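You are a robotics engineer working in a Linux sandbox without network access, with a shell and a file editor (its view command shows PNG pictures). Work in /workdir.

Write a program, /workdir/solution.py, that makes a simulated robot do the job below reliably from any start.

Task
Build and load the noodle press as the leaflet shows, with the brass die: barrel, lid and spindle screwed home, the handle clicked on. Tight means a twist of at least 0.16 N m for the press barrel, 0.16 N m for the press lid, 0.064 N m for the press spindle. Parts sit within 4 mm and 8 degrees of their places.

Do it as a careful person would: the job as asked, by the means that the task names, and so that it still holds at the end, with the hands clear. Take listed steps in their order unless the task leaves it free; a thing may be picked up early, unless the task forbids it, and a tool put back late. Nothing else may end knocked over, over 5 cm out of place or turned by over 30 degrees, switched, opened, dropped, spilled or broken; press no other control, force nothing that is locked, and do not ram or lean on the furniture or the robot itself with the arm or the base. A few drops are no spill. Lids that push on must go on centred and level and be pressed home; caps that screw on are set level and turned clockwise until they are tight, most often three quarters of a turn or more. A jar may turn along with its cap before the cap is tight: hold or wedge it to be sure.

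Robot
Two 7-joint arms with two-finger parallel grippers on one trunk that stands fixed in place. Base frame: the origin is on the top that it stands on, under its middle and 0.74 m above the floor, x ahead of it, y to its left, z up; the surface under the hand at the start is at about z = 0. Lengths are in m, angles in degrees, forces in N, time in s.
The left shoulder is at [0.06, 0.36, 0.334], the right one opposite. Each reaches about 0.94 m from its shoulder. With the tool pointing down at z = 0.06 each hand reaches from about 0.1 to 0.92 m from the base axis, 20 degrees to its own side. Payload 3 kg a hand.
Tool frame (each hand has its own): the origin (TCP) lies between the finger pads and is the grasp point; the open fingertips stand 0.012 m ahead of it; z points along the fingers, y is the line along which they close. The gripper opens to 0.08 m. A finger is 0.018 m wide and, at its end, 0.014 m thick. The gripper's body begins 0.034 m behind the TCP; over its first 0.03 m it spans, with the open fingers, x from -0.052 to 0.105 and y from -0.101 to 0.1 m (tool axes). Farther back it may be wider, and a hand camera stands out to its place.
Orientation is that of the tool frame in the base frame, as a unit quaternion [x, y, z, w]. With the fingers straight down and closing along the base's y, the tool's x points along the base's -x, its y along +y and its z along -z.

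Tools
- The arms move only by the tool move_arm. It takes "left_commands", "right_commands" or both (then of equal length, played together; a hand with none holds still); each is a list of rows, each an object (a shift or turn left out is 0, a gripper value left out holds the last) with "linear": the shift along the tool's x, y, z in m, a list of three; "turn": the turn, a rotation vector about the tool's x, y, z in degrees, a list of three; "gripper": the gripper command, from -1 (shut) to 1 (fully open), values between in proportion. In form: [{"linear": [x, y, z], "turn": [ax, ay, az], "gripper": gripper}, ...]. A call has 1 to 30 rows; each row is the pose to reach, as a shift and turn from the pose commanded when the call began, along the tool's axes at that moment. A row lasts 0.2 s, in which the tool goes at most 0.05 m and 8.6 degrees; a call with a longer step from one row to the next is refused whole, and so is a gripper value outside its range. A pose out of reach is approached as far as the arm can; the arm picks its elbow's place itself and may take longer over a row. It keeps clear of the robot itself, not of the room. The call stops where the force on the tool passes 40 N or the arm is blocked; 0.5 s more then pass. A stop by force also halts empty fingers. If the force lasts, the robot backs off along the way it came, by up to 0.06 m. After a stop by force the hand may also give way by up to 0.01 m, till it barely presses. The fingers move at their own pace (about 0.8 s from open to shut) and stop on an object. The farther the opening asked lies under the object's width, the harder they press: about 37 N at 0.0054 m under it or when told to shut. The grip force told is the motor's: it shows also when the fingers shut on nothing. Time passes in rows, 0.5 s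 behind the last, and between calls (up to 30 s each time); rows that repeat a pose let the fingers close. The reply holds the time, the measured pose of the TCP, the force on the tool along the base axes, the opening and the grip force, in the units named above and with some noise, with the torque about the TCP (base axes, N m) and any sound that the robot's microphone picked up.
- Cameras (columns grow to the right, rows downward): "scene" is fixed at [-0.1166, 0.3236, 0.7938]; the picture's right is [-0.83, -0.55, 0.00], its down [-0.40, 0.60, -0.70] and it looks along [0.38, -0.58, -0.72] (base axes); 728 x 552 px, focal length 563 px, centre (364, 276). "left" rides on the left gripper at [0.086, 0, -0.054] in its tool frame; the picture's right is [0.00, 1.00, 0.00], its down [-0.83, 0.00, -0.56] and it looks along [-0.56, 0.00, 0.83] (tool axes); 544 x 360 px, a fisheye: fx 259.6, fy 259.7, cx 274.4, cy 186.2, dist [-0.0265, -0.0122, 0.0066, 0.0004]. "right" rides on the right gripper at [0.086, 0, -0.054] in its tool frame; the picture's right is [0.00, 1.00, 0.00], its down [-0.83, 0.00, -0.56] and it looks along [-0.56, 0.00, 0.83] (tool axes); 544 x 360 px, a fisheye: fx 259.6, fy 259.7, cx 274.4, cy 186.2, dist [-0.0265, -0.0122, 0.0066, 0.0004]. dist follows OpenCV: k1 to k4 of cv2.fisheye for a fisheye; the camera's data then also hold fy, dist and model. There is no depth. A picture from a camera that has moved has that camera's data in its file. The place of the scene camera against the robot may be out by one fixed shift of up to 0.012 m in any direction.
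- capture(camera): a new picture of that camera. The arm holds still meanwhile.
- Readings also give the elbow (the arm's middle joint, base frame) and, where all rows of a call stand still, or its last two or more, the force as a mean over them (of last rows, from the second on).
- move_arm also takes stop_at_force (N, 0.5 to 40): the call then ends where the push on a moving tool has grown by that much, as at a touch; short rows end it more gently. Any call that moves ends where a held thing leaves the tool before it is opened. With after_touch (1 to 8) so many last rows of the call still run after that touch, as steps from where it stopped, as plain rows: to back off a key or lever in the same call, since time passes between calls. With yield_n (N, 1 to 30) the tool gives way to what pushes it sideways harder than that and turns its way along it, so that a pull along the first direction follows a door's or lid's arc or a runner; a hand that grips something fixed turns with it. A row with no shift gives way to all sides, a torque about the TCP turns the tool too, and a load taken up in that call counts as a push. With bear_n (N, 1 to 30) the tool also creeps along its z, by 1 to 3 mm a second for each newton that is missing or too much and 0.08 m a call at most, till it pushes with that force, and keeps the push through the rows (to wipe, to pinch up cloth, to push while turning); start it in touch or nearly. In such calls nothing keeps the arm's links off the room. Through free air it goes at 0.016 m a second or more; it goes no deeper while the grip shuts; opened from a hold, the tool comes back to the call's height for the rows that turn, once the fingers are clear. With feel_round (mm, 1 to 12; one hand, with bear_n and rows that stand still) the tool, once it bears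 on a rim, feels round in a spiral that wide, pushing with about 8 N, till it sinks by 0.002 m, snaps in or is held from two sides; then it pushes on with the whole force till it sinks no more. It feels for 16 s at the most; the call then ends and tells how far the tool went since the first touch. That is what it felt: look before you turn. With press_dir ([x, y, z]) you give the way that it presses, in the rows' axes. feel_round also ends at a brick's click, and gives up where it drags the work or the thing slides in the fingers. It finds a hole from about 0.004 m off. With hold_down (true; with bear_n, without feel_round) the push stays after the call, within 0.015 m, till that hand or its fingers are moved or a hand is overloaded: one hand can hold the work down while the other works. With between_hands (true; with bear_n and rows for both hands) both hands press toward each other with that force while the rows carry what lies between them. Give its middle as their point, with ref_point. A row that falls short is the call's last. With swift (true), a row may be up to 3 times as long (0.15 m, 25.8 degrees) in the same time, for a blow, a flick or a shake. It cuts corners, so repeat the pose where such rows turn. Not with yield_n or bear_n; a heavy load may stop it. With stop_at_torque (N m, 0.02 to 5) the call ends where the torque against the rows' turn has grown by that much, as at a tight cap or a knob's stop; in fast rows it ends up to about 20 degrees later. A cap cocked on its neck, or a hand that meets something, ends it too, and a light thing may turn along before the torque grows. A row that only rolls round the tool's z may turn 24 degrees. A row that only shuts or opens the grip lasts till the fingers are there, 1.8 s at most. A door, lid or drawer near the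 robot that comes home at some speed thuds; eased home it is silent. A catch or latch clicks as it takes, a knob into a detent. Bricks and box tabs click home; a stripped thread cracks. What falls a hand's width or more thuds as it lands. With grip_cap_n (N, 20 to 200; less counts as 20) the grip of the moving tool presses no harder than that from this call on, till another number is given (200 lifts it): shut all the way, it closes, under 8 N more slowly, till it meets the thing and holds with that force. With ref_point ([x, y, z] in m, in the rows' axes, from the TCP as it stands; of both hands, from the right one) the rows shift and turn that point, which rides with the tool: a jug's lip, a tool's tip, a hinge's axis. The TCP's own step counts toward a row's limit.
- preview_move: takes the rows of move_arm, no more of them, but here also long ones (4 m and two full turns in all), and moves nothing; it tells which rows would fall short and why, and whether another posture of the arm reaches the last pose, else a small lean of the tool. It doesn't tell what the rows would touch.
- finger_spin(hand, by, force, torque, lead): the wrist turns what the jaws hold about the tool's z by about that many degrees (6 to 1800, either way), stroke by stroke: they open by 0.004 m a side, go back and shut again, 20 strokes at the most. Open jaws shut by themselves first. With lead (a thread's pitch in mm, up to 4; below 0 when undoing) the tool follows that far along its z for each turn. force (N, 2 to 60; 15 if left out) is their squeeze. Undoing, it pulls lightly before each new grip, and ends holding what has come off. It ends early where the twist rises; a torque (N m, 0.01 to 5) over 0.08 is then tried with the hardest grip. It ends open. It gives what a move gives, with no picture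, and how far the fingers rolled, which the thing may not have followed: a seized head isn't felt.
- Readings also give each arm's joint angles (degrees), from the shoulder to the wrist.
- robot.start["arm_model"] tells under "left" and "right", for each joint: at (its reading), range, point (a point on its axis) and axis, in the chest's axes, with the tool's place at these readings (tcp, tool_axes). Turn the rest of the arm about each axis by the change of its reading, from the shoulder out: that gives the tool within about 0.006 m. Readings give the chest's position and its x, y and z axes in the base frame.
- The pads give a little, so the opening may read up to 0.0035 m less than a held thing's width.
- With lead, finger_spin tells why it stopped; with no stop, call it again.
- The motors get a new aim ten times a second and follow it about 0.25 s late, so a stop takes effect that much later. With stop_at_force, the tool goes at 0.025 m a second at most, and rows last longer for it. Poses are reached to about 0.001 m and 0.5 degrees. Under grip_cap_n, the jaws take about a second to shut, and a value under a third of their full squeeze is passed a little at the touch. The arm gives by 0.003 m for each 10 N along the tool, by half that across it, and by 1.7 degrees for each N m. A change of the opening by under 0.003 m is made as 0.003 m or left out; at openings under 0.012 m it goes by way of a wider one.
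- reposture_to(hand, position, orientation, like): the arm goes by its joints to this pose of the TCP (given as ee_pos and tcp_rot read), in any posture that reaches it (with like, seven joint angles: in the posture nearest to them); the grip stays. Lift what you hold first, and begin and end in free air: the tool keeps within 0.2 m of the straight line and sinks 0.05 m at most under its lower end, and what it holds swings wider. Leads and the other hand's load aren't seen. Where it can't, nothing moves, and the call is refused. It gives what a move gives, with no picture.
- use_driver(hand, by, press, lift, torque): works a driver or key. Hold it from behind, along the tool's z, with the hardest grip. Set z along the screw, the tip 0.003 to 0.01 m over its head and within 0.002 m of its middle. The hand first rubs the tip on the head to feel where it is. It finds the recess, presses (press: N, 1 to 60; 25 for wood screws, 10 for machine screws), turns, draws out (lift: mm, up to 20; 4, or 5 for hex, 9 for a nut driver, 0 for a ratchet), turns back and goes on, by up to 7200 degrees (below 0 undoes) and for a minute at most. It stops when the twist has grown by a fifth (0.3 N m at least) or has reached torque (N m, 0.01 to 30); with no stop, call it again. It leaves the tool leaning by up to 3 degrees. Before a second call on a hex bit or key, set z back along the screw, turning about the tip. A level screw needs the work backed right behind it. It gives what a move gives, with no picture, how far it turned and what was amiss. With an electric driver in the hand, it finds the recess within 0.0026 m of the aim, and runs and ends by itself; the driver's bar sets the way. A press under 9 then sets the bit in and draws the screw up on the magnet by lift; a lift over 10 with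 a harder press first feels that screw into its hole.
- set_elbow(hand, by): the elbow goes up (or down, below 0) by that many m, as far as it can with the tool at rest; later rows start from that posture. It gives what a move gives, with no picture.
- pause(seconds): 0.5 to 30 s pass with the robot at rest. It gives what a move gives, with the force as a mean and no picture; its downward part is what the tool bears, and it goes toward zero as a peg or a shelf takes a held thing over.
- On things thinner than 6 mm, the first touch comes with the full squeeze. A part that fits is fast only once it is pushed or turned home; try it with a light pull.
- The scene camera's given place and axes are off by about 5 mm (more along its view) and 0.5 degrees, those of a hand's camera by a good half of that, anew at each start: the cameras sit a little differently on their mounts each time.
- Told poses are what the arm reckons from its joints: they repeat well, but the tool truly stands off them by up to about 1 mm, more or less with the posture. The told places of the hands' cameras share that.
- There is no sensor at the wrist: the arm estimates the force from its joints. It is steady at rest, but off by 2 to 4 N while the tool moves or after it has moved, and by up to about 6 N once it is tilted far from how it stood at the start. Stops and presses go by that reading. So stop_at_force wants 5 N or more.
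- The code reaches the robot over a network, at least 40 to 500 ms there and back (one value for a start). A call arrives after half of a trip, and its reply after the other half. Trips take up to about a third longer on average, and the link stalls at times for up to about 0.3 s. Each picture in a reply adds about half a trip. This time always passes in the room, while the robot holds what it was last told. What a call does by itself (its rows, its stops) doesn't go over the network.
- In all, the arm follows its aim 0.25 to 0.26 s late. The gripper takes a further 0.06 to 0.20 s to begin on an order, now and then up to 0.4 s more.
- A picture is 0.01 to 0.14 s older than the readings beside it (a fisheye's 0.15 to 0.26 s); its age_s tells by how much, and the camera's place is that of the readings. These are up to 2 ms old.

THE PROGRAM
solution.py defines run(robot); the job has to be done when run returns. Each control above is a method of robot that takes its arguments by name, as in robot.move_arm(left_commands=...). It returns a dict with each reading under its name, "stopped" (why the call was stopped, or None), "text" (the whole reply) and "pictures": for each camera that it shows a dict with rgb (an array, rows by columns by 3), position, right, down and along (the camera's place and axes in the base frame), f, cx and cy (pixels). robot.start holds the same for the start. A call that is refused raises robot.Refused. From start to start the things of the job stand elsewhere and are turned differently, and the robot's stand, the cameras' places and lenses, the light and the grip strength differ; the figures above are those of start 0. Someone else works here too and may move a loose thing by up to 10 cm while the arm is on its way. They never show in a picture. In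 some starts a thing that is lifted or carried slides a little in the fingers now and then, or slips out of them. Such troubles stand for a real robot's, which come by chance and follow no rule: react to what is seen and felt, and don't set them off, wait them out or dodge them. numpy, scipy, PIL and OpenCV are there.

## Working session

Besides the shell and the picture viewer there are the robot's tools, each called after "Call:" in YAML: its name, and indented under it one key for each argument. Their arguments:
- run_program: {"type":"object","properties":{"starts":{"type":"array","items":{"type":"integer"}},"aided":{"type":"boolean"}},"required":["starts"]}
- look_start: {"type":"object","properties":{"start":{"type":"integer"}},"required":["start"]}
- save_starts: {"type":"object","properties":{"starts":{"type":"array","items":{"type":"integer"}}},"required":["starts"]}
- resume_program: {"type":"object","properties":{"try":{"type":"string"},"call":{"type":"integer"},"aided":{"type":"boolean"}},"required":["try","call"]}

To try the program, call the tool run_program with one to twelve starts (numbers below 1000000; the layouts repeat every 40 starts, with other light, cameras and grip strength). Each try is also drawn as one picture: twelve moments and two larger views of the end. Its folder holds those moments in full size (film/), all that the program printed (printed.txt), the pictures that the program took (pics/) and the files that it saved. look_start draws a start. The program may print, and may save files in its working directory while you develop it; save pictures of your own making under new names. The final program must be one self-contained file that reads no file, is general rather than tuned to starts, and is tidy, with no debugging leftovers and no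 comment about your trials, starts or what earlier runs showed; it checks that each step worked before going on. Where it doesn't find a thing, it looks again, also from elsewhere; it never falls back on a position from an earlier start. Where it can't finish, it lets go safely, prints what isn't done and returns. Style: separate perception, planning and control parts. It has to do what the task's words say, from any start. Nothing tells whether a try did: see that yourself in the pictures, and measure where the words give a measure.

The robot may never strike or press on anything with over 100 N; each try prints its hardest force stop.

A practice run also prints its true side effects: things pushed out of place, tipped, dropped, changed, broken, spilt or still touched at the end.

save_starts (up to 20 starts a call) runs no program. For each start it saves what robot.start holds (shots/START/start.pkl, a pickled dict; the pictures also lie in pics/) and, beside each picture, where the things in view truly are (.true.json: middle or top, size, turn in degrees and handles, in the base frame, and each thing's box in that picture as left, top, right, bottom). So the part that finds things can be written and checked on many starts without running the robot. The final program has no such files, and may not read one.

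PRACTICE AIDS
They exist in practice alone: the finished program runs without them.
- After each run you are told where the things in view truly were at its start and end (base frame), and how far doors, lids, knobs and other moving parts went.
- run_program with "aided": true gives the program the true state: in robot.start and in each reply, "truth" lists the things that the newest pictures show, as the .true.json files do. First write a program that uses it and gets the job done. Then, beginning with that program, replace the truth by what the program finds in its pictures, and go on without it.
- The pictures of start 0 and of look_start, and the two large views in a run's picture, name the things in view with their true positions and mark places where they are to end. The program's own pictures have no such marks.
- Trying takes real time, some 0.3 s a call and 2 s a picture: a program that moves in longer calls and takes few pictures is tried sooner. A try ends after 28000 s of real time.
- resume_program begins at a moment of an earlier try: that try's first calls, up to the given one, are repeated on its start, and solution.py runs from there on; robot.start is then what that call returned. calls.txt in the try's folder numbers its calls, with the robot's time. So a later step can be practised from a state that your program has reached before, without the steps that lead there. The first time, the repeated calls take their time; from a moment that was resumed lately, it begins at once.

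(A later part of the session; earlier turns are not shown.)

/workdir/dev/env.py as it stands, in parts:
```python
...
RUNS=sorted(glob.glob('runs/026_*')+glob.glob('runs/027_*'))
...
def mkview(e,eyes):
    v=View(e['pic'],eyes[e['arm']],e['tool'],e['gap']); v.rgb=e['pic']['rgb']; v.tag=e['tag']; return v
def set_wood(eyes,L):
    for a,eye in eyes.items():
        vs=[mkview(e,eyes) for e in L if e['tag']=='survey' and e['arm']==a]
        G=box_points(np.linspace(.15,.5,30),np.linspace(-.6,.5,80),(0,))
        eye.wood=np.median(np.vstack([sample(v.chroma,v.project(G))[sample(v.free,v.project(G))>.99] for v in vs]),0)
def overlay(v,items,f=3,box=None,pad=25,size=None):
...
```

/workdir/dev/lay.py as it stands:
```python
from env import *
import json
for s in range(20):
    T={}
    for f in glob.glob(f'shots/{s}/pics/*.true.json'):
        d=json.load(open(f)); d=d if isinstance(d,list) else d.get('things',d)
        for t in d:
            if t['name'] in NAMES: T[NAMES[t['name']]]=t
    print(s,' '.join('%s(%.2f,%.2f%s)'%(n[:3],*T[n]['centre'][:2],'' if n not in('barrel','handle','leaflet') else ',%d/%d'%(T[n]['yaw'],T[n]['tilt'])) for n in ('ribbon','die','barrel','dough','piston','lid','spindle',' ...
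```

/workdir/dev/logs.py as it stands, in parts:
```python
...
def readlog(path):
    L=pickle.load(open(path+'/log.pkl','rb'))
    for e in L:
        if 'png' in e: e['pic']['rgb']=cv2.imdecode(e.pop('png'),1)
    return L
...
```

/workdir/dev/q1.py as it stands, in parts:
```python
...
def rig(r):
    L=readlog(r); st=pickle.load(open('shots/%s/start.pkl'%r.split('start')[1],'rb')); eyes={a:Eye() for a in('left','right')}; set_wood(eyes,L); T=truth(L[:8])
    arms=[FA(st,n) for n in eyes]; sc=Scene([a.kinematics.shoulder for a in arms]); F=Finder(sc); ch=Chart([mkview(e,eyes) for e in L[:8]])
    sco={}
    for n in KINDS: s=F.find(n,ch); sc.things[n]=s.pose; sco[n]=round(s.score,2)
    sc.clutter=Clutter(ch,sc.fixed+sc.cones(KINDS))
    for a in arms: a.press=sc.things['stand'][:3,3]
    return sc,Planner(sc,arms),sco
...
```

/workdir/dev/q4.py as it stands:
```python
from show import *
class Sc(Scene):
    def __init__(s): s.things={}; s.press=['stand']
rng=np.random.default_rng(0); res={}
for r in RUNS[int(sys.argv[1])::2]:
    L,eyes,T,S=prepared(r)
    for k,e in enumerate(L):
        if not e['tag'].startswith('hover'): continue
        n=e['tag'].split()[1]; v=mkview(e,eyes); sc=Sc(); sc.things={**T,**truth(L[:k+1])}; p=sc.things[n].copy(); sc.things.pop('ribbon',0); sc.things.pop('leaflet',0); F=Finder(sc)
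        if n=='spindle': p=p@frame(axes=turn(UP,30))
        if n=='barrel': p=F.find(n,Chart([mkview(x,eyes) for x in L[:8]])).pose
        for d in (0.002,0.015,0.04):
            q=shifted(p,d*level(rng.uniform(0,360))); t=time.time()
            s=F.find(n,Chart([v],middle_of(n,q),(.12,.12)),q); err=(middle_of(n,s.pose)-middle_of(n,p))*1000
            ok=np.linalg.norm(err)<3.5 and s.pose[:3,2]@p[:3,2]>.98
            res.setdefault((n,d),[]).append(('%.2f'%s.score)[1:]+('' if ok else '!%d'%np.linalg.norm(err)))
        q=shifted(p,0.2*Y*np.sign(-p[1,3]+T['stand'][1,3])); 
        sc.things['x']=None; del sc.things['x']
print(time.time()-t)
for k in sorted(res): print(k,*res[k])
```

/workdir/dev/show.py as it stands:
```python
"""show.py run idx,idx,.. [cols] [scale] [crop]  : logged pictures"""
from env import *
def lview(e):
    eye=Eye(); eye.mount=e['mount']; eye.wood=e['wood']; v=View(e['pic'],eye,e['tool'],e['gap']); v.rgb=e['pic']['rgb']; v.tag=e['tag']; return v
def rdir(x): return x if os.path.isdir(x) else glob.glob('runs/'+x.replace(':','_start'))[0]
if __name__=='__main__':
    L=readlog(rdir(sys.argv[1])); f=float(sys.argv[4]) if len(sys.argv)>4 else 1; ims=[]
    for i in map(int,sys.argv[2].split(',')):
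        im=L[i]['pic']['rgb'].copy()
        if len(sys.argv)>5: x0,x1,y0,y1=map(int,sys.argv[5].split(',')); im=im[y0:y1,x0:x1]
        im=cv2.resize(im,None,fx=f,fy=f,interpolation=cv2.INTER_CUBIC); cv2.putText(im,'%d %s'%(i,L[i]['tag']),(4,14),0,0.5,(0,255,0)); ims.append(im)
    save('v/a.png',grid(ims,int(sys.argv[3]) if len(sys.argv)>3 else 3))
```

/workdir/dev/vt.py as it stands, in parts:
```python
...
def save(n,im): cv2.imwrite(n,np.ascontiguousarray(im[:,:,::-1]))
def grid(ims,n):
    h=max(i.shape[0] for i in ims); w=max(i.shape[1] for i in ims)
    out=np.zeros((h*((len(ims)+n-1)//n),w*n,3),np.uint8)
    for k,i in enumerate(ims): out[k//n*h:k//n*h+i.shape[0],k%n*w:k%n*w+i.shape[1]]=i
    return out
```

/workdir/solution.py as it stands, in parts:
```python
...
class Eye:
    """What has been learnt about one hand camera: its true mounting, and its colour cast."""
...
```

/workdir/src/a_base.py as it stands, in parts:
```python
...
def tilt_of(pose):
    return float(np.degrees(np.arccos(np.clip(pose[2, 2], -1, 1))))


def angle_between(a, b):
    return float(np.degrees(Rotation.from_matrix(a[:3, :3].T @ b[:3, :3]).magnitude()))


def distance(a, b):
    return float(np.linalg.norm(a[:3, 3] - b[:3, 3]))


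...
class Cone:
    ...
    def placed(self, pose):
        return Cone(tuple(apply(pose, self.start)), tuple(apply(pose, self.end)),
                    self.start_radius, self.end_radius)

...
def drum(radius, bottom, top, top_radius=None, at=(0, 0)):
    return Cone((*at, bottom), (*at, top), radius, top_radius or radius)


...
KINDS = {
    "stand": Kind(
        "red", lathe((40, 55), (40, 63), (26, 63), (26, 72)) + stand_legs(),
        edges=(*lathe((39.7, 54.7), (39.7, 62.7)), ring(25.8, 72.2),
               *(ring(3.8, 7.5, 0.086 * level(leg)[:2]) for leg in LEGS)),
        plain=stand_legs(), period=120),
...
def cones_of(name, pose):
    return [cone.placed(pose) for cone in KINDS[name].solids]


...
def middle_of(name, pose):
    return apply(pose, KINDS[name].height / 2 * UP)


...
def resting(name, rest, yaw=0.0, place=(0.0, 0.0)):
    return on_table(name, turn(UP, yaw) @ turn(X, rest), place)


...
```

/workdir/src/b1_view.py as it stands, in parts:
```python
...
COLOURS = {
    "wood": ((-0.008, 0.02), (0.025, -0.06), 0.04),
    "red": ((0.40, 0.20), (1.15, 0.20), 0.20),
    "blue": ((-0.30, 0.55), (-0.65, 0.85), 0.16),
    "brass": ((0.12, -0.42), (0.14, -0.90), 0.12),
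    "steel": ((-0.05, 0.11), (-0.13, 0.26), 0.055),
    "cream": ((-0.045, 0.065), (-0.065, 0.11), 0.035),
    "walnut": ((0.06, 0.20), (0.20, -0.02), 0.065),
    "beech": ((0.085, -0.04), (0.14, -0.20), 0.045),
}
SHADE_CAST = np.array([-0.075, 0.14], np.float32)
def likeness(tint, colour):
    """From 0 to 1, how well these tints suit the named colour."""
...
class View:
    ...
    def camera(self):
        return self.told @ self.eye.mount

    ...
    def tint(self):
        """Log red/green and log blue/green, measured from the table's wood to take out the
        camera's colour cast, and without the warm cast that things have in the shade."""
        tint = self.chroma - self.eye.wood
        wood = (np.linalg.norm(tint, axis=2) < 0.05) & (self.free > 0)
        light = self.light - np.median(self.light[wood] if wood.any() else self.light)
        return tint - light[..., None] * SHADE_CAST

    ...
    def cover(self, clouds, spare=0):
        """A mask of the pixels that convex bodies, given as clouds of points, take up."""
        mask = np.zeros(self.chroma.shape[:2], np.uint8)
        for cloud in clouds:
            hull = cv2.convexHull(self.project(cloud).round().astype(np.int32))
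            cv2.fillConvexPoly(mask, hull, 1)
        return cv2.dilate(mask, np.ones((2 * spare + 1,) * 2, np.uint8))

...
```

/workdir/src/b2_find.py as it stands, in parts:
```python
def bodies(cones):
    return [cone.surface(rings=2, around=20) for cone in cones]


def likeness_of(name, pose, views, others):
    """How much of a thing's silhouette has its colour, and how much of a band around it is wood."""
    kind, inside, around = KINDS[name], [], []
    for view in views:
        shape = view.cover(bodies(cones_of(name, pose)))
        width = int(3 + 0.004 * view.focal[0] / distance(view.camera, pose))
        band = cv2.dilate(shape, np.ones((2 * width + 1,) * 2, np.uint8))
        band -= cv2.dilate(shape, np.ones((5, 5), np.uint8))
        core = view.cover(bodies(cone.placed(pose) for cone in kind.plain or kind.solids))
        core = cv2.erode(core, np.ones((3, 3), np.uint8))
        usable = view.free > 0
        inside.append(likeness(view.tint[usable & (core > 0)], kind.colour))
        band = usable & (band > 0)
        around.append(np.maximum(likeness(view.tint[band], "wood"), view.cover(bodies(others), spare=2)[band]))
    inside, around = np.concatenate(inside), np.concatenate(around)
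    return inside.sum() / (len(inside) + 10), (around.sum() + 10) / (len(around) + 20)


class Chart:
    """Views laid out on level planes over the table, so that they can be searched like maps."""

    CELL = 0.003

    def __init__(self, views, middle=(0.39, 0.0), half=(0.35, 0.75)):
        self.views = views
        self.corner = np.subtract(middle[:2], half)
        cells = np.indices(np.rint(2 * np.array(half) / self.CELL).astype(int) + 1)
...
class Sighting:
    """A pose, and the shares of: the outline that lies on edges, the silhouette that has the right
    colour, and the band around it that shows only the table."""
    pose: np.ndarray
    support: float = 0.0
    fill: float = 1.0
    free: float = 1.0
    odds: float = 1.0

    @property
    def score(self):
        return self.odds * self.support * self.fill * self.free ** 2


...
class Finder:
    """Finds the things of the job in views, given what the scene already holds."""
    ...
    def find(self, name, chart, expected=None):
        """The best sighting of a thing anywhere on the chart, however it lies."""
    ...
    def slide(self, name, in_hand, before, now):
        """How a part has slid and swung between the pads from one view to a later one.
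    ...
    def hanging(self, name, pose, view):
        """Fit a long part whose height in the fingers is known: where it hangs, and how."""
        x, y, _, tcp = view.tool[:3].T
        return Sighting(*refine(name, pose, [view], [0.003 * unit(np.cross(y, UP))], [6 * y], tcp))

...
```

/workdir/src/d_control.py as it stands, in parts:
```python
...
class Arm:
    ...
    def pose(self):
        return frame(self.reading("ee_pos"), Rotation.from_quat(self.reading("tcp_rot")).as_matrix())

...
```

View /workdir/v/a.png

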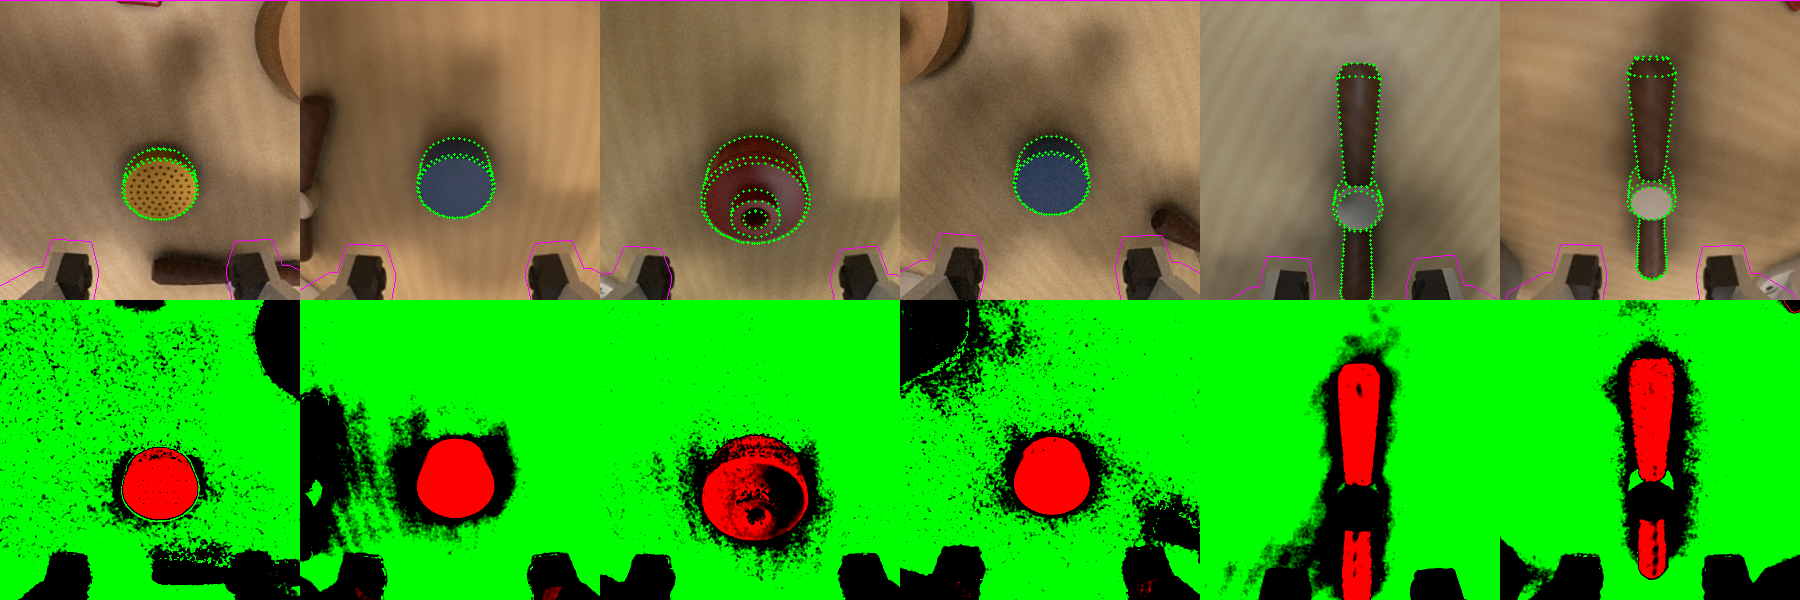

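```bash
cd /workdir; python3 - <<'EOF'
p='src/b1_view.py'; s=open(p).read()
s=s.replace('return tint - light[..., None] * SHADE_CAST','return tint - np.clip(light, -0.4, 0.4)[..., None] * SHADE_CAST')
s=s.replace('"wood": ((-0.008, 0.02), (0.025, -0.06), 0.04)','"wood": ((-0.002, 0.015), (0.025, -0.05), 0.05)')
s=s.replace('"walnut": ((0.06, 0.20), (0.20, -0.02), 0.065)','"walnut": ((0.08, 0.16), (0.26, -0.12), 0.07)')
s=s.replace('"beech": ((0.085, -0.04), (0.14, -0.20), 0.045)','"beech": ((0.085, -0.04), (0.16, -0.23), 0.045)')
s=s.replace('"red": ((0.40, 0.20), (1.15, 0.20), 0.20)','"red": ((0.35, 0.22), (1.15, 0.10), 0.20)')
s=s.replace('"blue": ((-0.30, 0.55), (-0.65, 0.85), 0.16)','"blue": ((-0.30, 0.50), (-0.65, 0.85), 0.16)')
s=s.replace('(0.14, -0.90), 0.12','(0.18, -0.95), 0.12')
open(p,'w').write(s)
EOF
(python3 dev/q4.py 0 > /tmp/o0 & python3 dev/q4.py 1 > /tmp/o1; wait); paste -d'\n' /tmp/o0 /tmp/o1 | cut -c1-150 | grep -v 0.015
(python3 dev/q1.py 0 > /tmp/o0 & python3 dev/q1.py 1 > /tmp/o1; wait); cat /tmp/o0 /tmp/o1 | sed 's/np.float[0-9]*//g; s/[()]//g' | awk -F'|' '{print substr($1,1,3) $NF}'
```

```text
1.4448528289794922
0.8614113330841064
('barrel', 0.002) .33 .43 .25 .31 .27
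('barrel', 0.002) .28 .29 .40 .32 .35 .23 .33
('barrel', 0.04) .15!9 .39 .23 .28 .24
('barrel', 0.04) .26 .25 .36 .29 .32 .21 .30
('die', 0.002) .27 .77 .60 .83 .55 .55
('die', 0.002) .62!3 .74 .77 .74 .71 .70
('die', 0.04) .25 .70 .56 .76 .50 .50
('die', 0.04) .57!3 .67 .70 .68 .64 .64
('dough', 0.002) .41 .58 .49 .49 .44 .44
('dough', 0.002) .38 .51 .46 .47 .36 .54
('dough', 0.04) .41 .58 .49 .49 .43 .44
('dough', 0.04) .38 .51 .46 .47 .36 .54
('handle', 0.002) .19 .43 .40 .33 .29
('handle', 0.002) .27 .22 .50 .11 .09 .24
('handle', 0.04) .17 .41 .33 .29 .26
('handle', 0.04) .25 .19 .45 .10 .08 .22
('lid', 0.002) .57 .52 .40 .52 .61 .55
('lid', 0.002) .44 .45 .08!3 .27 .41 .49
('lid', 0.04) .48 .47 .40 .46 .53 .49
('lid', 0.04) .40 .38 .08 .23 .36 .44
('piston', 0.002) .71 .09 .50 .29 .77 .43
('piston', 0.002) .52!4 .23 .53 .18 .45 .20
('piston', 0.04) .65 .08 .45 .27 .70 .39
('piston', 0.04) .47!4 .21 .47 .17 .41 .18
('spindle', 0.002) .43 .46 .46 .48 .43
('spindle', 0.002) .45 .26!15 .41 .37 .48 .43
('spindle', 0.04) .43 .46 .46 .42 .43
('spindle', 0.04) .45 .26!15 .41 .37 .48 .43
t1   [0.45, 0.64, 0.42, 0.62, 0.3, 0.56, 0.53, 0.47, 0.38, 0.27]
10   [0.32, 0.55, 0.26, 0.51, 0.22, 0.52, 0.13, 0.25, 0.29, 0.18]
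14   [0.45, 0.57, 0.44, 0.6, 0.21, 0.47, 0.67, 0.45, 0.43, 0.49]
t3   [0.3, 0.6, 0.37, 0.75, 0.27, 0.64, 0.5, 0.19, 0.47, 0.22]
t5   [0.39, 0.69, 0.34, 0.5, 0.37, 0.66, 0.45, 0.48, 0.45, 0.28]
t7   [0.28, 0.52, 0.31, 0.56, 0.21, 0.51, 0.41, 0.27, 0.46, 0.26]
t2   [0.36, 0.4, 0.32, 0.59, 0.23, 0.45, 0.43, 0.41, 0.44, 0.24]
11   [0.38, 0.56, 0.47, 0.5, 0.23, 0.6, 0.36, 0.53, 0.48, 0.4]
19   [0.3, 0.79, 0.38, 0.7, 0.29, 0.61, 0.57, 0.33, 0.56, 0.46]
t4   [0.37, 0.68, 0.33, 0.71, 0.32, 0.64, 0.49, 0.27, 0.43, 0.35]
t6   [0.38, 0.61, 0.34, 0.45, 0.29, 0.53, 0.32, 0.45, 0.46, 0.22]
t9   [0.39, 0.55, 0.3, 0.52, 0.22, 0.57, 0.33, 0.45, 0.4, 0.14]
```

```bash
cd /workdir; python3 - <<'EOF'
p='src/b2_find.py'; s=open(p).read()
a=s.index('def likeness_of'); b=s.index('class Chart')
s=s[:a]+'''def grown(mask, pixels):
    return cv2.dilate(mask, np.ones((2 * int(pixels) + 1,) * 2, np.uint8)) > 0


def likeness_of(name, pose, views, others):
    """How much of a thing's silhouette has its colour; and how far that colour ends at the
    silhouette and gives way to the bare table."""
    kind, inside, beside, around = KINDS[name], [], [], []
    for view in views:
        shape = view.cover(bodies(cones_of(name, pose)))
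        core = view.cover(bodies(cone.placed(pose) for cone in kind.plain or kind.solids))
        width = 1 + 0.004 * view.focal[0] / distance(view.camera, pose)
        edge, near, far = (grown(shape, 2 + step * width) for step in range(3))
        seen = view.free > 0
        bare = seen & (view.cover(bodies(others), spare=2) == 0)
        inside.append(likeness(view.tint[seen & ~grown(1 - core, 1)], kind.colour))
        beside.append(1 - likeness(view.tint[bare & near & ~edge], kind.colour))
        around.append(likeness(view.tint[bare & far & ~near], "wood"))
    inside, beside, around = (np.concatenate(shares) for shares in (inside, beside, around))
    return (inside.sum() / (len(inside) + 10),
            np.prod([(shares.sum() + 40) / (len(shares) + 50) for shares in (beside, around)]))


'''+s[b:]
s=s.replace('''the outline that lies on edges, the silhouette that has the right
    colour, and the band around it that shows only the table."""''','''the outline that lies on edges, the silhouette that has the right
    colour, and the surroundings that show only the table."""''')
open(p,'w').write(s)
EOF
(python3 dev/q4.py 0 > /tmp/o0 & python3 dev/q4.py 1 > /tmp/o1; wait); paste -d'\n' /tmp/o0 /tmp/o1 | cut -c1-150 | grep -v 0.015
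(python3 dev/q1.py 0 > /tmp/o0 & python3 dev/q1.py 1 > /tmp/o1; wait); cat /tmp/o0 /tmp/o1 | sed 's/np.float[0-9]*//g; s/[()]//g' | awk -F'|' '{print substr($1,1,3) $NF}'
```

```text
1.1663875579833984
0.768010139465332
('barrel', 0.002) .29 .43 .21 .30 .21
('barrel', 0.002) .18 .22 .34 .39 .33 .21 .27
('barrel', 0.04) .14!9 .39 .19 .27 .19
('barrel', 0.04) .16 .20 .31 .36 .30 .19 .25
('die', 0.002) .64 .77 .61 .83 .78 .55
('die', 0.002) .61!3 .83 .78 .79 .78 .79
('die', 0.04) .59 .70 .56 .75 .71 .50
('die', 0.04) .56!3 .75 .71 .72 .71 .72
('dough', 0.002) .36 .57 .47 .48 .42 .43
('dough', 0.002) .11 .49 .45 .45 .35 .39
('dough', 0.04) .36 .57 .47 .48 .42 .43
('dough', 0.04) .10 .49 .45 .45 .35 .38
('handle', 0.002) .31 .46 .46 .54 .45
('handle', 0.002) .40 .29 .60 .37 .35 .46
('handle', 0.04) .28 .44 .40 .49 .41
('handle', 0.04) .39 .26 .55 .32 .31 .42
('lid', 0.002) .50 .57 .41 .56 .62 .61
('lid', 0.002) .66 .55 .18!3 .59 .50 .55
('lid', 0.04) .44 .52 .41 .50 .54 .55
('lid', 0.04) .61 .48 .17 .51 .45 .50
('piston', 0.002) .76 .19 .62 .60 .82 .56
('piston', 0.002) .65!4 .56 .56 .46 .48 .42
('piston', 0.04) .69 .17 .56 .55 .75 .51
('piston', 0.04) .59!4 .51 .50 .41 .43 .38
('spindle', 0.002) .39 .45 .41 .41 .39
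('spindle', 0.002) .41 .23!15 .37 .32 .46 .41
('spindle', 0.04) .39 .45 .41 .35 .39
('spindle', 0.04) .41 .23!8 .37 .32 .46 .41
t1   [0.49, 0.62, 0.43, 0.68, 0.28, 0.35, 0.58, 0.49, 0.34, 0.43]
10   [0.34, 0.51, 0.26, 0.52, 0.18, 0.47, 0.24, 0.25, 0.27, 0.31]
14   [0.5, 0.58, 0.49, 0.66, 0.16, 0.38, 0.71, 0.56, 0.38, 0.58]
t3   [0.34, 0.6, 0.45, 0.74, 0.23, 0.55, 0.64, 0.27, 0.44, 0.5]
t5   [0.44, 0.69, 0.42, 0.62, 0.36, 0.56, 0.53, 0.5, 0.35, 0.44]
t7   [0.32, 0.51, 0.35, 0.59, 0.18, 0.46, 0.48, 0.39, 0.42, 0.52]
t2   [0.4, 0.39, 0.39, 0.59, 0.18, 0.36, 0.51, 0.55, 0.4, 0.43]
11   [0.43, 0.57, 0.53, 0.69, 0.18, 0.52, 0.51, 0.54, 0.45, 0.61]
19   [0.31, 0.79, 0.45, 0.71, 0.21, 0.36, 0.67, 0.5, 0.48, 0.55]
t4   [0.41, 0.68, 0.42, 0.71, 0.25, 0.58, 0.68, 0.42, 0.32, 0.54]
t6   [0.43, 0.62, 0.37, 0.54, 0.28, 0.45, 0.41, 0.55, 0.33, 0.42]
t9   [0.45, 0.54, 0.31, 0.65, 0.22, 0.28, 0.39, 0.5, 0.36, 0.19]
```

```bash
cd /workdir; cat > dev/q10.py <<'EOF'
from q1 import *
_s=Finder.settle
for r in RUNS[int(sys.argv[1])::2]:
    Finder.settle=_s
    sc,P,sco=rig(r); L=readlog(r); eyes={a:Eye() for a in('left','right')}; set_wood(eyes,L); ch=Chart([mkview(e,eyes) for e in L[:8]]); out=[]
    TT=dict(sc.things)
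    def s2(self,name,pose,views,reach=.008):
        return Sighting(pose) if np.linalg.norm((middle_of(name,pose)-middle_of(name,TT[name]))[:2])<.06 else _s(self,name,pose,views,reach)
    Finder.settle=s2
    _c=Chart.candidates
    def c2(self,name,rest,hidden,count=3): return _c(self,name,rest,hidden+[drum(.075 if name!='stand' else .11,0,.1 if name=='spindle' else .05,at=middle_of(name,TT[name])[:2])],count)
    Chart.candidates=c2
    for n in KINDS:
        s=Finder(sc).find(n,ch); out.append('%s %.2f%s'%(n[:3],s.score,'(%.2f,%.2f)'%tuple(s.pose[:2,3]) if s.score>.05 else ''))
    Chart.candidates=_c
    print(r[-2:],*out,flush=True)
EOF
(python3 dev/q10.py 0 > /tmp/o0 & python3 dev/q10.py 1 > /tmp/o1; wait); cat /tmp/o0 /tmp/o1; python3 dev/lay.py | sed 's/die.*lea/lea/' | head -20 | tr '\n' ';'
```

```text
t1 sta 0.01 sau 0.00 blo 0.00 die 0.29(0.39,0.71) bar 0.07(0.04,-0.05) dou 0.01 pis 0.00 lid 0.07(0.46,0.62) spi 0.04 han 0.00
10 sta 0.01 sau 0.24(0.27,0.75) blo 0.00 die 0.32(0.39,0.72) bar 0.06(0.39,0.64) dou 0.02 pis 0.00 lid 0.12(0.34,0.12) spi 0.03 han 0.00
14 sta 0.00 sau 0.01 blo 0.00 die 0.34(0.38,0.36) bar 0.07(0.25,0.02) dou 0.02 pis 0.00 lid 0.08(0.48,0.28) spi 0.04 han 0.00
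t3 sta 0.01 sau 0.04 blo 0.00 die 0.36(0.39,0.52) bar 0.06(0.04,-0.04) dou 0.03 pis 0.00 lid 0.09(0.45,0.44) spi 0.16(0.23,-0.24) han 0.00
t5 sta 0.02 sau 0.02 blo 0.00 die 0.40(0.39,0.46) bar 0.07(0.04,0.04) dou 0.03 pis 0.00 lid 0.06(0.46,0.37) spi 0.04 han 0.00
t7 sta 0.01 sau 0.00 blo 0.00 die 0.30(0.39,0.72) bar 0.06(0.40,0.64) dou 0.01 pis 0.00 lid 0.08(0.46,0.71) spi 0.03 han 0.00
t2 sta 0.00 sau 0.06(0.41,-0.03) blo 0.00 die 0.35(0.34,0.42) bar 0.06(0.21,0.07) dou 0.05 pis 0.00 lid 0.08(0.44,0.40) spi 0.23(0.74,0.33) han 0.00
11 sta 0.02 sau 0.08(0.35,0.19) blo 0.00 die 0.30(0.39,0.62) bar 0.07(0.04,-0.05) dou 0.04 pis 0.00 lid 0.11(0.46,0.62) spi 0.16(0.54,0.75) han 0.00
19 sta 0.05 sau 0.00 blo 0.00 die 0.39(0.34,0.76) bar 0.06(0.05,0.04) dou 0.01 pis 0.00 lid 0.12(0.41,0.76) spi 0.16(0.73,-0.19) han 0.00
t4 sta 0.02 sau 0.06(0.43,-0.07) blo 0.00 die 0.41(0.39,0.57) bar 0.07(0.04,0.05) dou 0.05(0.36,-0.42) pis 0.00 lid 0.09(0.49,0.48) spi 0.13(0.50,0.63) han 0.00
t6 sta 0.01 sau 0.03 blo 0.00 die 0.35(0.39,0.46) bar 0.06(0.05,-0.05) dou 0.05 pis 0.00 lid 0.07(0.46,0.45) spi 0.00 han 0.00
t9 sta 0.01 sau 0.03 blo 0.00 die 0.30(0.39,0.72) bar 0.06(0.25,0.38) dou 0.03 pis 0.00 lid 0.10(0.46,0.62) spi 0.02 han 0.00
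0 lea(0.58,-0.12,-91/0);1 lea(0.64,0.08,-92/0);2 lea(0.59,-0.14,-96/0);3 rib(0.26,0.18) lea(0.59,-0.13,-86/0);4 rib(0.26,0.23) lea(0.65,-0.10,-92/0);5 rib(0.26,0.13) lea(0.65,-0.16,-91/0);6 lea(0.63,-0.14,-90/0);7 rib(0.26,0.38) lea(0.65,0.16,-88/0);8 lea(0.65,-0.28,-95/0);9 rib(0.26,0.38) lea(0.65,0.12,-84/0);10 rib(0.26,0.38) lea(0.65,0.17,-84/0);11 rib(0.26,0.28) lea(0.61,0.03,-86/0);12 lea(0.55,0.19,-90/0);13 lea(0.66,-0.12,-95/0);14 rib(0.26,0.03) lea(0.61,-0.08,-98/0);15 lea(0.57,0.12,-89/0);16 lea(0.63,-0.10,-89/0);17 lea(0.67,0.03,-89/0);18 lea(0.66,0.06,-92/0);19 rib(0.21,0.43) lea(0.60,0.24,-92/0);
```

```bash
cd /workdir; cat > dev/q11.py <<'EOF'
from q1 import *
ims=[]
for r,items in (('runs/027_start14',[('die',(.38,.36)),('lid',(.48,.28))]),('runs/026_start2',[('spindle',(.74,.33)),('die',(.34,.42))]),('runs/027_start3',[('spindle',(.23,-.24))])):
    L=readlog(r); eyes={a:Eye() for a in('left','right')}; set_wood(eyes,L); vs=[mkview(e,eyes) for e in L[:8]]
    for n,p in items:
        v=min(vs,key=lambda v:np.linalg.norm(v.camera[:2,3]-p)); ims.append(overlay(v,[(n,resting(n,KINDS[n].rests[0],0,p))],f=2,size=360))
save('v/a.png',grid(ims,5))
EOF
python3 dev/q11.py
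```

```text
(no output)
```

View /workdir/v/a.png

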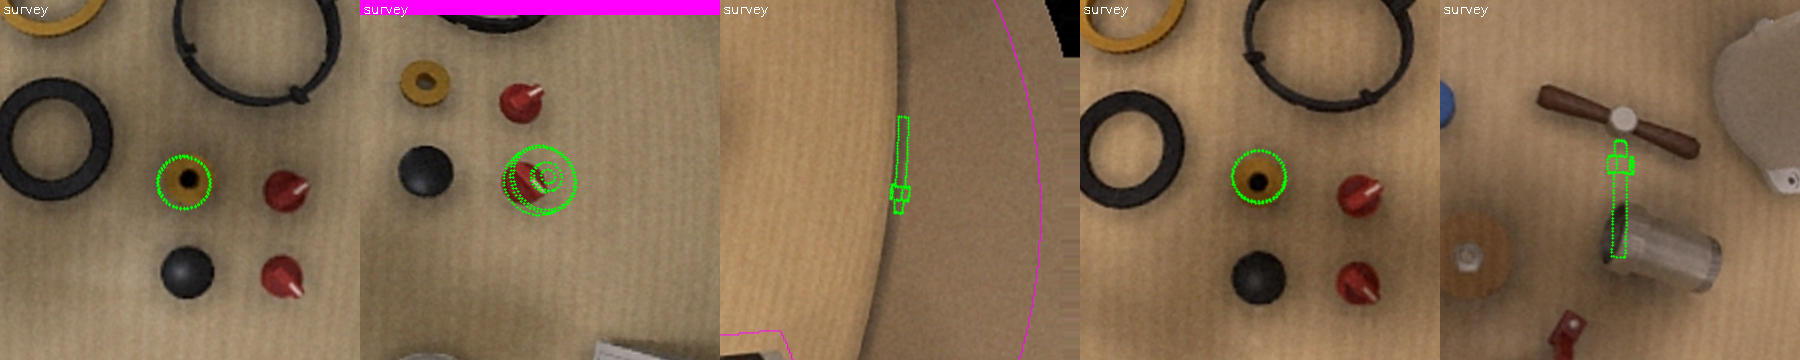

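```bash
cd /workdir; grep -rhi "out of reach" runs/*/printed.txt runs/*/trace.txt runs/*/calls.txt 2>/dev/null | cut -c1-260 | sort | uniq -c | sort -rn | head -8; grep -rhi "row's line" runs/*/printed.txt | cut -c1-500 | head -2; ls runs/029_start4; tail -12 runs/029_start4/printed.txt | cut -c1-250; cut -c1-190 runs/029_start4/trace.txt | grep -v reposture | head -120
```

```text
      1  left t 703.4 [0.4195, -0.3626, 0.1798] [178.1, 0.3, 0.3] F [-0.1, -0.9, 0.0] M [-0.05, -0.14, -0.06] gap 0.0497 0.0 STOP  {'left hand out of reach, approached as far as the arm can': 'row 1 (row 1: the arm is stretched; short by 0.025 m and 1.0 degrees)'}
      1  left t 700.0 [0.4173, -0.3581, 0.2221] [179.5, 0.3, 0.3] F [0.1, -0.3, -0.2] M [-0.09, -0.23, -0.03] gap 0.0497 0.1 STOP  {'left hand out of reach, approached as far as the arm can': 'row 1 (row 1: the arm is stretched; short by 0.032 m and 2.0 degrees)'}
      1  left t 696.5 [0.4073, -0.3422, 0.3124] [-176.9, 0.1, 0.1] F [-0.4, -1.2, 0.1] M [0.08, -0.16, 0.09] gap 0.0497 0.0 STOP  {'left hand out of reach, approached as far as the arm can': 'row 5 (row 5: the arm is stretched; short by 0.03 m and 5.0 degrees)'}
      1  left t 475.6 [0.2647, -0.2299, 0.2985] [-90.0, -0.2, 0.0] F [-0.6, -1.0, -0.1] M [-0.08, -0.3, 0.02] gap 0.0799 0.1 STOP  {'left hand out of reach, approached as far as the arm can': 'row 1 (row 1: the arm would meet the other arm; short by 0.042 m and 0.0 de
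      1  left t 474.1 [0.2648, -0.2299, 0.2985] [-90.0, -0.2, 0.0] F [-0.7, -1.0, -0.2] M [-0.09, -0.31, 0.02] gap 0.0799 0.0 STOP  {'left hand out of reach, approached as far as the arm can': 'row 1 (row 1: the arm would meet the other arm; short by 0.04 m and 0.0 de
      1  left t 473.2 [0.2641, -0.229, 0.2997] [-90.0, -0.2, 0.0] F [0.6, -0.9, -0.4] M [-0.04, 0.09, 0.06] gap 0.0799 0.0 STOP  {'left hand out of reach, approached as far as the arm can': 'row 6 (row 6: the arm would meet the other arm; short by 0.021 m and 0.0 degr
touch left t 73.1 [0.2207, -0.0009, 0.0304] [179.8, 0.1, -0.1] F [0.2, 0.3, -2.2] M [-0.13, -0.16, 0.05] gap 0.05 36.4 STOP stopped in row 12 (left hand): the force on the tool changed by as much as was asked; the commanded pose now lies on the row's line, as far along as the tool got {'stops so far': '2, the hardest at 40 N', 'stopped in row 12 (left hand)': "the force on the tool changed by as much as was asked; the commanded pose now lies on the row's line, as far along as the tool got"}
touch left t 107.0 [0.431, -0.0405, 0.0771] [0.2, -42.3, 0.0] F [0.7, -1.0, -1.2] M [-0.19, -0.46, 0.06] gap 0.05 37.2 STOP stopped in row 11 (left hand): the force on the tool changed by as much as was asked; the commanded pose now lies on the row's line, as far along as the tool got {'stops so far': '2, the hardest at 40 N', 'stopped in row 11 (left hand)': "the force on the tool changed by as much as was asked; the commanded pose now lies on the row's line, as far along as the tool got"}
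calls.txt
film
film.png
log.pkl
pics
printed.txt
solution.py
trace.txt
Trying again, as the die slipped out of the fingers.
Trying again, as the piston slipped out of the fingers.
Trying again, as the right arm did not get through: the arm fell short.
The press is built and loaded.
 113.1  press right [310.3, -10.8, 0.2] [-3.2, -2.5, 2.3]
 127.8    preview left hand would fall short: row 29 (row 29: the arm would meet the robot's body; short by 0.002 m and 72.0 degrees; another posture of the arm reaches the last pose)
 155.0  press left [310.7, -10.7, 0.0] [0.5, 4.7, -3.2]
 155.0 FIT die
 155.0  plan die left press lean 0->0 open 0.062 cost 1.5 cpu 0.3
 161.3  see 18 die 0.30 True err [1.0, -1.4, 0.0] tilt 0/0
 172.2  gripped 19 0.57 moved [-0.6, -0.0, 0.0] 0.0 deg err [1.5, -0.8, 0.0] tilt 0/0 gap 0.0430 
 177.1    move_arm stopped in row 10 (left hand): the held thing left the tool; the commanded pose is now the measured one thud 
 177.1 RECOVER die <run_path>.Trouble: the die slipped out of the fingers [0.376, 0.017, 0.12]
 191.4  see 21 die 0.51 True err [0.8, -1.2, 0.0] tilt 0/0
 191.4  plan die right press lean 0->0 open 0.062 cost 1.8 cpu 0.2
 214.9  see 22 die 0.39 True err [0.6, -0.2, 0.0] tilt 0/0
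 224.2  gripped 23 0.63 moved [-0.7, -0.0, 0.0] 0.0 deg err [0.7, 0.5, 0.0] tilt 0/0 gap 0.0432 
 230.7  carried 24 0.64 moved [1.4, 0.0, -1.3] 0.2 deg err [0.5, -0.8, 1.4] tilt 0/0 gap 0.0432 (before err [0.1, 0.6, 0.1] tilt 0/0)
 235.3    move_arm stopped in row 10 (right hand): the force on the tool changed by as much as was asked; the commanded pose now   
 235.3   feel True to 0.0819 at [309.9, -10.1, 87.3] part z 0.0694 [0.4, 4.5, -2.7]
 238.4  on_press 25 0.76 moved [-0.0, -0.0, -1.3] 0.0 deg err [0.3, -0.8, 1.3] tilt 0/0 gap 0.0560 
 238.4 FIT barrel
 238.4  plan barrel right press lean 30->63 open 0.069 cost 2.4 cpu 0.6
 245.4  see 26 barrel 0.12 True err [1.5, -0.5, 0.7] tilt 93/93
 256.2  gripped 27 0.29 moved [0.3, 0.0, 0.2] 0.0 deg err [1.2, 0.2, 0.7] tilt 93/93 gap 0.0500 
 266.6  carried 28 0.53 moved [2.4, 0.0, -1.8] 0.8 deg err [1.6, -2.1, 0.6] tilt 1/0 gap 0.0500 (before err [0.2, -0.7, 1.9] tilt 0/0)
 274.0    move_arm stopped in row 8 (right hand): the force on the tool changed by as much as was asked; the commanded pose now l  
 274.0   feel True to 0.1391 at [310.8, -10.5, 143.3] part z 0.0692 [1.2, 0.5, -6.8]
 352.5    finger_spin the twist at the wrist rose to the torque asked for  725.0
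 352.5   spin right (725.0, True) [309.7, -9.8, 137.6]
 354.4  on_press 29 0.52 moved [-0.0, -0.0, -1.2] 0.0 deg err [0.3, -0.8, 1.2] tilt 0/0 gap 0.0650 
 354.4 FIT dough
 354.4  plan dough right press lean 0->0 open 0.058 cost 1.5 cpu 0.3
 360.1  see 30 dough 0.09 False err [-2.3, 2.2, -4.0] tilt 0/0
 373.5  see 32 saucer 0.53 True err [-0.1, -1.8, -0.5] tilt 0/0
 373.5  see 32 dough 0.35 True err [-0.0, -1.9, 0.0] tilt 0/0
 373.5  plan dough right press lean 0->0 open 0.058 cost 1.5 cpu 0.3
 378.7  see 33 dough 0.14 True err [0.1, -1.4, 0.0] tilt 0/0
 404.6   soft 0.0335 4.4
 404.6  gripped 34 0.23 moved [-1.8, 0.0, 0.0] 0.0 deg err [0.3, 1.3, 0.0] tilt 0/0 gap 0.0335 
 405.8    move_arm stopped in row 1 (right hand): the held thing left the tool; the commanded pose is now the measured one  
 412.8  carried 35 0.22 moved [-9.2, 0.0, 2.8] 2.3 deg err [-1.4, 7.2, -2.7] tilt 2/0 gap 0.0335 (before err [0.7, -0.6, 0.1] tilt 0/0)
 425.8   feel False to 0.1695 at [310.6, -10.5, 168.6] part z 0.1101 [0.7, 1.4, -0.7]
 428.8  on_press 36 0.00 moved [0.0, 0.0, 0.0] 0.0 deg err [0.3, -0.8, 0.0] tilt 0/0 gap 0.0525 
 428.8 FIT piston
 428.8  plan piston left press lean 0->0 open 0.062 cost 1.5 cpu 0.4
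 452.7  see 37 piston 0.39 True err [0.7, -0.5, 0.0] tilt 0/0
 462.2  gripped 38 0.52 moved [-0.1, 0.0, -0.0] 0.0 deg err [-0.2, -0.7, 0.0] tilt 0/0 gap 0.0425 
 464.5    move_arm stopped in row 6 (left hand): the held thing left the tool; the commanded pose is now the measured one  
 464.5 RECOVER piston <run_path>.Trouble: the piston slipped out of the fingers [0.302, -0.27, 0.067]
 479.8  see 40 piston 0.60 True err [1.4, -0.8, 0.0] tilt 0/0
 479.8  plan piston left press lean 0->0 open 0.062 cost 1.5 cpu 0.4
 486.4  see 41 piston 0.35 True err [1.5, -1.3, 0.0] tilt 0/0
 495.9  gripped 42 0.54 moved [0.0, 0.0, 0.0] 0.0 deg err [1.1, -1.3, 0.0] tilt 0/0 gap 0.0425 
 503.5  carried 43 0.59 moved [2.2, 0.0, -1.4] 1.3 deg err [0.2, 0.4, 1.6] tilt 1/0 gap 0.0425 (before err [-0.3, -1.5, 0.2] tilt 0/0)
 508.1    move_arm stopped in row 10 (left hand): the force on the tool changed by as much as was asked; the commanded pose now l  
 508.1   feel True to 0.1687 at [310.6, -10.8, 178.1] part z 0.1514 [-0.2, -0.2, -0.1]
 513.6    move_arm stopped in row 9 (left hand): the force on the tool changed by as much as was asked; the commanded pose now li  
 513.6   feel True to 0.1687 at [312.2, -10.7, 179.9] part z 0.1532 [-0.4, 0.0, 1.6]
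 522.5   feel False to 0.1687 at [309.5, -10.6, 169.0] part z 0.1423 [0.6, -1.4, 2.2]
 525.5  on_press 44 0.68 moved [-0.0, -0.0, -0.2] 0.0 deg err [0.7, -0.7, 0.2] tilt 0/0 gap 0.0565 
 525.5 FIT lid
 525.5  plan lid right press lean 0->0 open 0.076 cost 1.6 cpu 0.2
 549.4  see 45 lid 0.29 True err [0.6, -1.0, -0.5] tilt 0/0
 560.1  gripped 46 0.49 moved [-0.7, -0.0, -0.0] 0.0 deg err [0.2, 0.3, -0.5] tilt 0/0 gap 0.0580 
 570.0  carried 47 0.61 moved [3.0, -0.0, -1.2] 0.6 deg err [0.7, -1.8, 1.2] tilt 1/0 gap 0.0580 (before err [-0.0, 0.9, -0.0] tilt 0/0)
 576.4    move_arm stopped in row 11 (right hand): the force on the tool changed by as much as was asked; the commanded pose now   
 576.4   feel True to 0.1663 at [310.0, -10.6, 170.0] part z 0.1497 [1.3, 1.5, -0.6]
 646.9    finger_spin the twist at the wrist rose to the torque asked for  730.0
 646.9   spin right (730.0, True) [310.2, -10.1, 163.0]
 648.9  on_press 48 0.61 moved [-0.0, 0.0, -0.8] 0.0 deg err [0.3, -0.8, 0.3] tilt 0/0 gap 0.0735 
 648.9 FIT spindle
 648.9  plan spindle left press lean 0->3 open 0.038 cost 1.5 cpu 0.2
 672.4  see 49 block 0.19 True err [1.2, -0.5, 0.0] tilt 0/0
 672.4  see 49 spindle 0.11 True err [0.6, 1.3, -0.1] tilt 3/0 yaw -14/-105.0
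 672.4  plan spindle left press lean 0->3 open 0.038 cost 1.6 cpu 0.2
 678.2  see 50 block 0.21 True err [0.5, -0.5, 0.0] tilt 0/0
 678.2  see 50 spindle 0.13 True err [-0.3, 1.3, -0.1] tilt 3/0 yaw -19/-105.0
 688.8  gripped 51 0.29 moved [0.0, -0.0, -0.0] 0.1 deg err [-0.5, 1.4, -0.1] tilt 3/0 yaw -19/-108.0 gap 0.0195 
 698.5  carried 52 0.38 moved [-6.1, -0.0, 3.9] 2.0 deg err [5.3, -2.5, -1.0] tilt 2/3 yaw 105/15.0 gap 0.0195 (before err [1.0, -1.5, 2.8] tilt 0/3 yaw 105/15.0)
 703.8    move_arm stopped in row 6 (left hand): the force on the tool changed by as much as was asked; the commanded pose now li  
 703.8   feel True to 0.2562 at [310.1, -11.0, 261.5] part z 0.1813 [-1.2, -0.2, 2.4]
 710.4   orbit [310.6, -8.9, 181.3] [-2.8, 4.2, 4.7]
 712.7   feel False to 0.2675 at [310.7, -10.7, 266.5] part z 0.1863 [-1.0, -0.2, -1.4]
 727.5    move_arm stopped in row 3 (left hand): the force on the tool changed by as much as was asked; the commanded pose now li  
 727.5   feel True to 0.2562 at [311.6, -10.4, 264.8] part z 0.1846 [-7.1, 6.0, 3.9]
 734.0   orbit [308.7, -7.7, 182.7] [-15.6, 9.2, 4.1]
 735.8    move_arm stopped in row 5 (left hand): the force on the tool changed by as much as was asked; the commanded pose now li  
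 735.8   feel True to 0.2689 at [309.5, -9.2, 262.9] part z 0.1827 [-2.2, 0.2, 0.5]
 817.5    finger_spin the twist at the wrist rose to the torque asked for  931.0
 817.5   spin left (931.0, True) [310.2, -9.4, 248.4]
 819.4  on_press 53 0.43 moved [-0.0, 0.0, -0.8] 0.0 deg err [0.7, -0.7, 0.8] tilt 0/0 yaw 105/14.0 gap 0.0312 
 819.4 FIT handle
 819.4  plan handle right press lean 0->0 open 0.044 cost 2.0 cpu 0.1
 840.3  see 54 handle 0.16 True err [-0.8, 0.3, -0.5] tilt 0/0 yaw 118/-62.0
 851.0  gripped 55 0.40 moved [-0.9, -0.0, -0.0] 0.0 deg err [-1.2, 1.1, -0.5] tilt 0/0 yaw 118/-62.0 gap 0.0250 
 861.7  carried 56 0.52 moved [1.9, 0.0, -1.3] 0.6 deg err [0.1, -0.9, 1.7] tilt 1/0 yaw 90/-90.0 gap 0.0250 (before err [0.1, 0.9, 0.4] tilt 0/0 yaw 90/-90.0)
 869.5    move_arm stopped in row 11 (right hand): the force on the tool changed by as much as was asked; the commanded pose now   
 869.5   feel True to 0.2673 at [310.2, -10.6, 280.7] part z 0.2644 [1.4, 1.9, 0.0]
 875.2    move_arm stopped in row 9 (right hand): the force on the tool changed by as much as was asked; the commanded pose now l  
 875.2   feel True to 0.2673 at [312.1, -10.3, 281.9] part z 0.2656 [1.3, 0.5, -0.8]
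 881.9    move_arm stopped in row 7 (right hand): the force on the tool changed by as much as was asked; the commanded pose now l  
 881.9   feel True to 0.2673 at [308.2, -12.0, 282.8] part z 0.2665 [0.1, -0.3, -0.8]
 890.3    move_arm stopped in row 22 (right hand): the force on the tool changed by as much as was asked; the commanded pose now   
 890.3   feel True to 0.2673 at [310.3, -9.7, 270.1] part z 0.2538 [0.4, 1.0, 0.9]
 908.9    move_arm  snap 
 908.9   feel True to 0.2560 at [310.2, -10.3, 268.7]  [-2.2, -6.7, 25.9]
 912.6   feel False to 0.2750 at [310.3, -10.6, 268.7]  [-2.5, -1.6, 14.8]
 918.1 RECOVER handle <run_path>.Trouble: the right arm did not get through: the arm fell short [0.311, -0.012, 0.307]
 940.0    move_arm stopped in row 16 (right hand): the force on the tool changed by as much as was asked; the commanded pose now   
 940.0   feel True to 0.2560 at [310.2, -10.6, 268.8]  [0.8, 1.4, 0.6]
 943.8    move_arm stopped in row 4 (right hand): the force on the tool changed by as much as was asked; the commanded pose now l  
 943.8   feel True to 0.2750 at [310.2, -10.7, 268.8]  [0.6, 1.7, -1.0]
 949.1  on_press 57 0.56 moved [-0.0, -0.0, -1.2] 0.0 deg err [0.3, -0.8, 1.7] tilt 0/0 yaw 90/-90.0 gap 0.0420 
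 964.7 END
```

```bash
cd /workdir; cat > dev/q12.py <<'EOF'
from show import *
class Sc(Scene):
    def __init__(s): s.things={}; s.press=['stand']
rng=np.random.default_rng(0)
for r in sys.argv[1:]:
    L=readlog(rdir(r))
    for a,b in zip(L,L[1:]):
        if a['tag'].startswith('close_on') and b['tag'].startswith('carry'):
            n=a['tag'].split()[1]; va,vb=lview(a),lview(b); sc=Sc(); F=Finder(sc); t=time.time()
            s=F.slide(n,b['in_hand'],va,vb)
            print(r,n,'support %.2f'%s.support,(s.pose[:3,3]*1000).round(1),'%.1f deg'%angle_between(s.pose,np.eye(4)),'%.2fs'%(time.time()-t))
            if n=='spindle':
                p=b['tool']@b['in_hand']; s=F.hanging(n,p,vb); tr=[t for t in b['truth'] if t['name']=='press spindle'][0]
                print('  hanging %.2f'%s.support,(middle_of(n,s.pose)-tr['centre'])*1000,tilt_of(s.pose),s.pose[:3,2],tr, p[:3,2])
EOF
python3 dev/q12.py 028:0 029:1 029:4
```

```text
028:0 die support 0.62 [-0.3  0.   0.3] 0.1 deg 0.02s
028:0 barrel support 0.28 [-0.   0.  -0.1] 0.1 deg 0.04s
028:0 dough support 0.20 [ 0.2  0.  -0.2] 0.2 deg 0.02s
028:0 piston support 0.56 [ 0.4  0.  -0.3] 0.8 deg 0.02s
029:1 die support 0.62 [ 0.3  0.  -0.2] 0.2 deg 0.02s
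029:4 die support 0.55 [ 0.3  0.  -0.2] 0.3 deg 0.02s
029:4 barrel support 0.50 [ 0.   0.  -0.2] 0.2 deg 0.03s
029:4 dough support 0.16 [ 0.1  0.  -0.1] 0.1 deg 0.02s
029:4 piston support 0.64 [ 0.2  0.  -0.2] 1.0 deg 0.02s
029:4 lid support 0.68 [ 0.3  0.  -0.1] 0.2 deg 0.03s
029:4 spindle support 0.28 [1.4 0.  1.2] 1.9 deg 0.04s
  hanging 0.39 [-1.167  -0.8694  2.8173] 0.4006727907505646 [-0.0052  0.0047  1.    ] {'name': 'press spindle', 'centre': [0.31, -0.009, 0.247], 'size': [0.02, 0.023, 0.1], 'yaw': 15.0, 'tilt': 3, 'foot_top_z': [0.197, 0.298]} [0.0055 0.0017 1.    ]
029:4 handle support 0.41 [ 0.3  0.  -0.1] 0.4 deg 0.03s
```

```bash
cd /workdir; python3 dev/show.py 029:4 25,29,36,44,48,53,57,52 4 1.5 130,410,30,330
```

```text
(no output)
```

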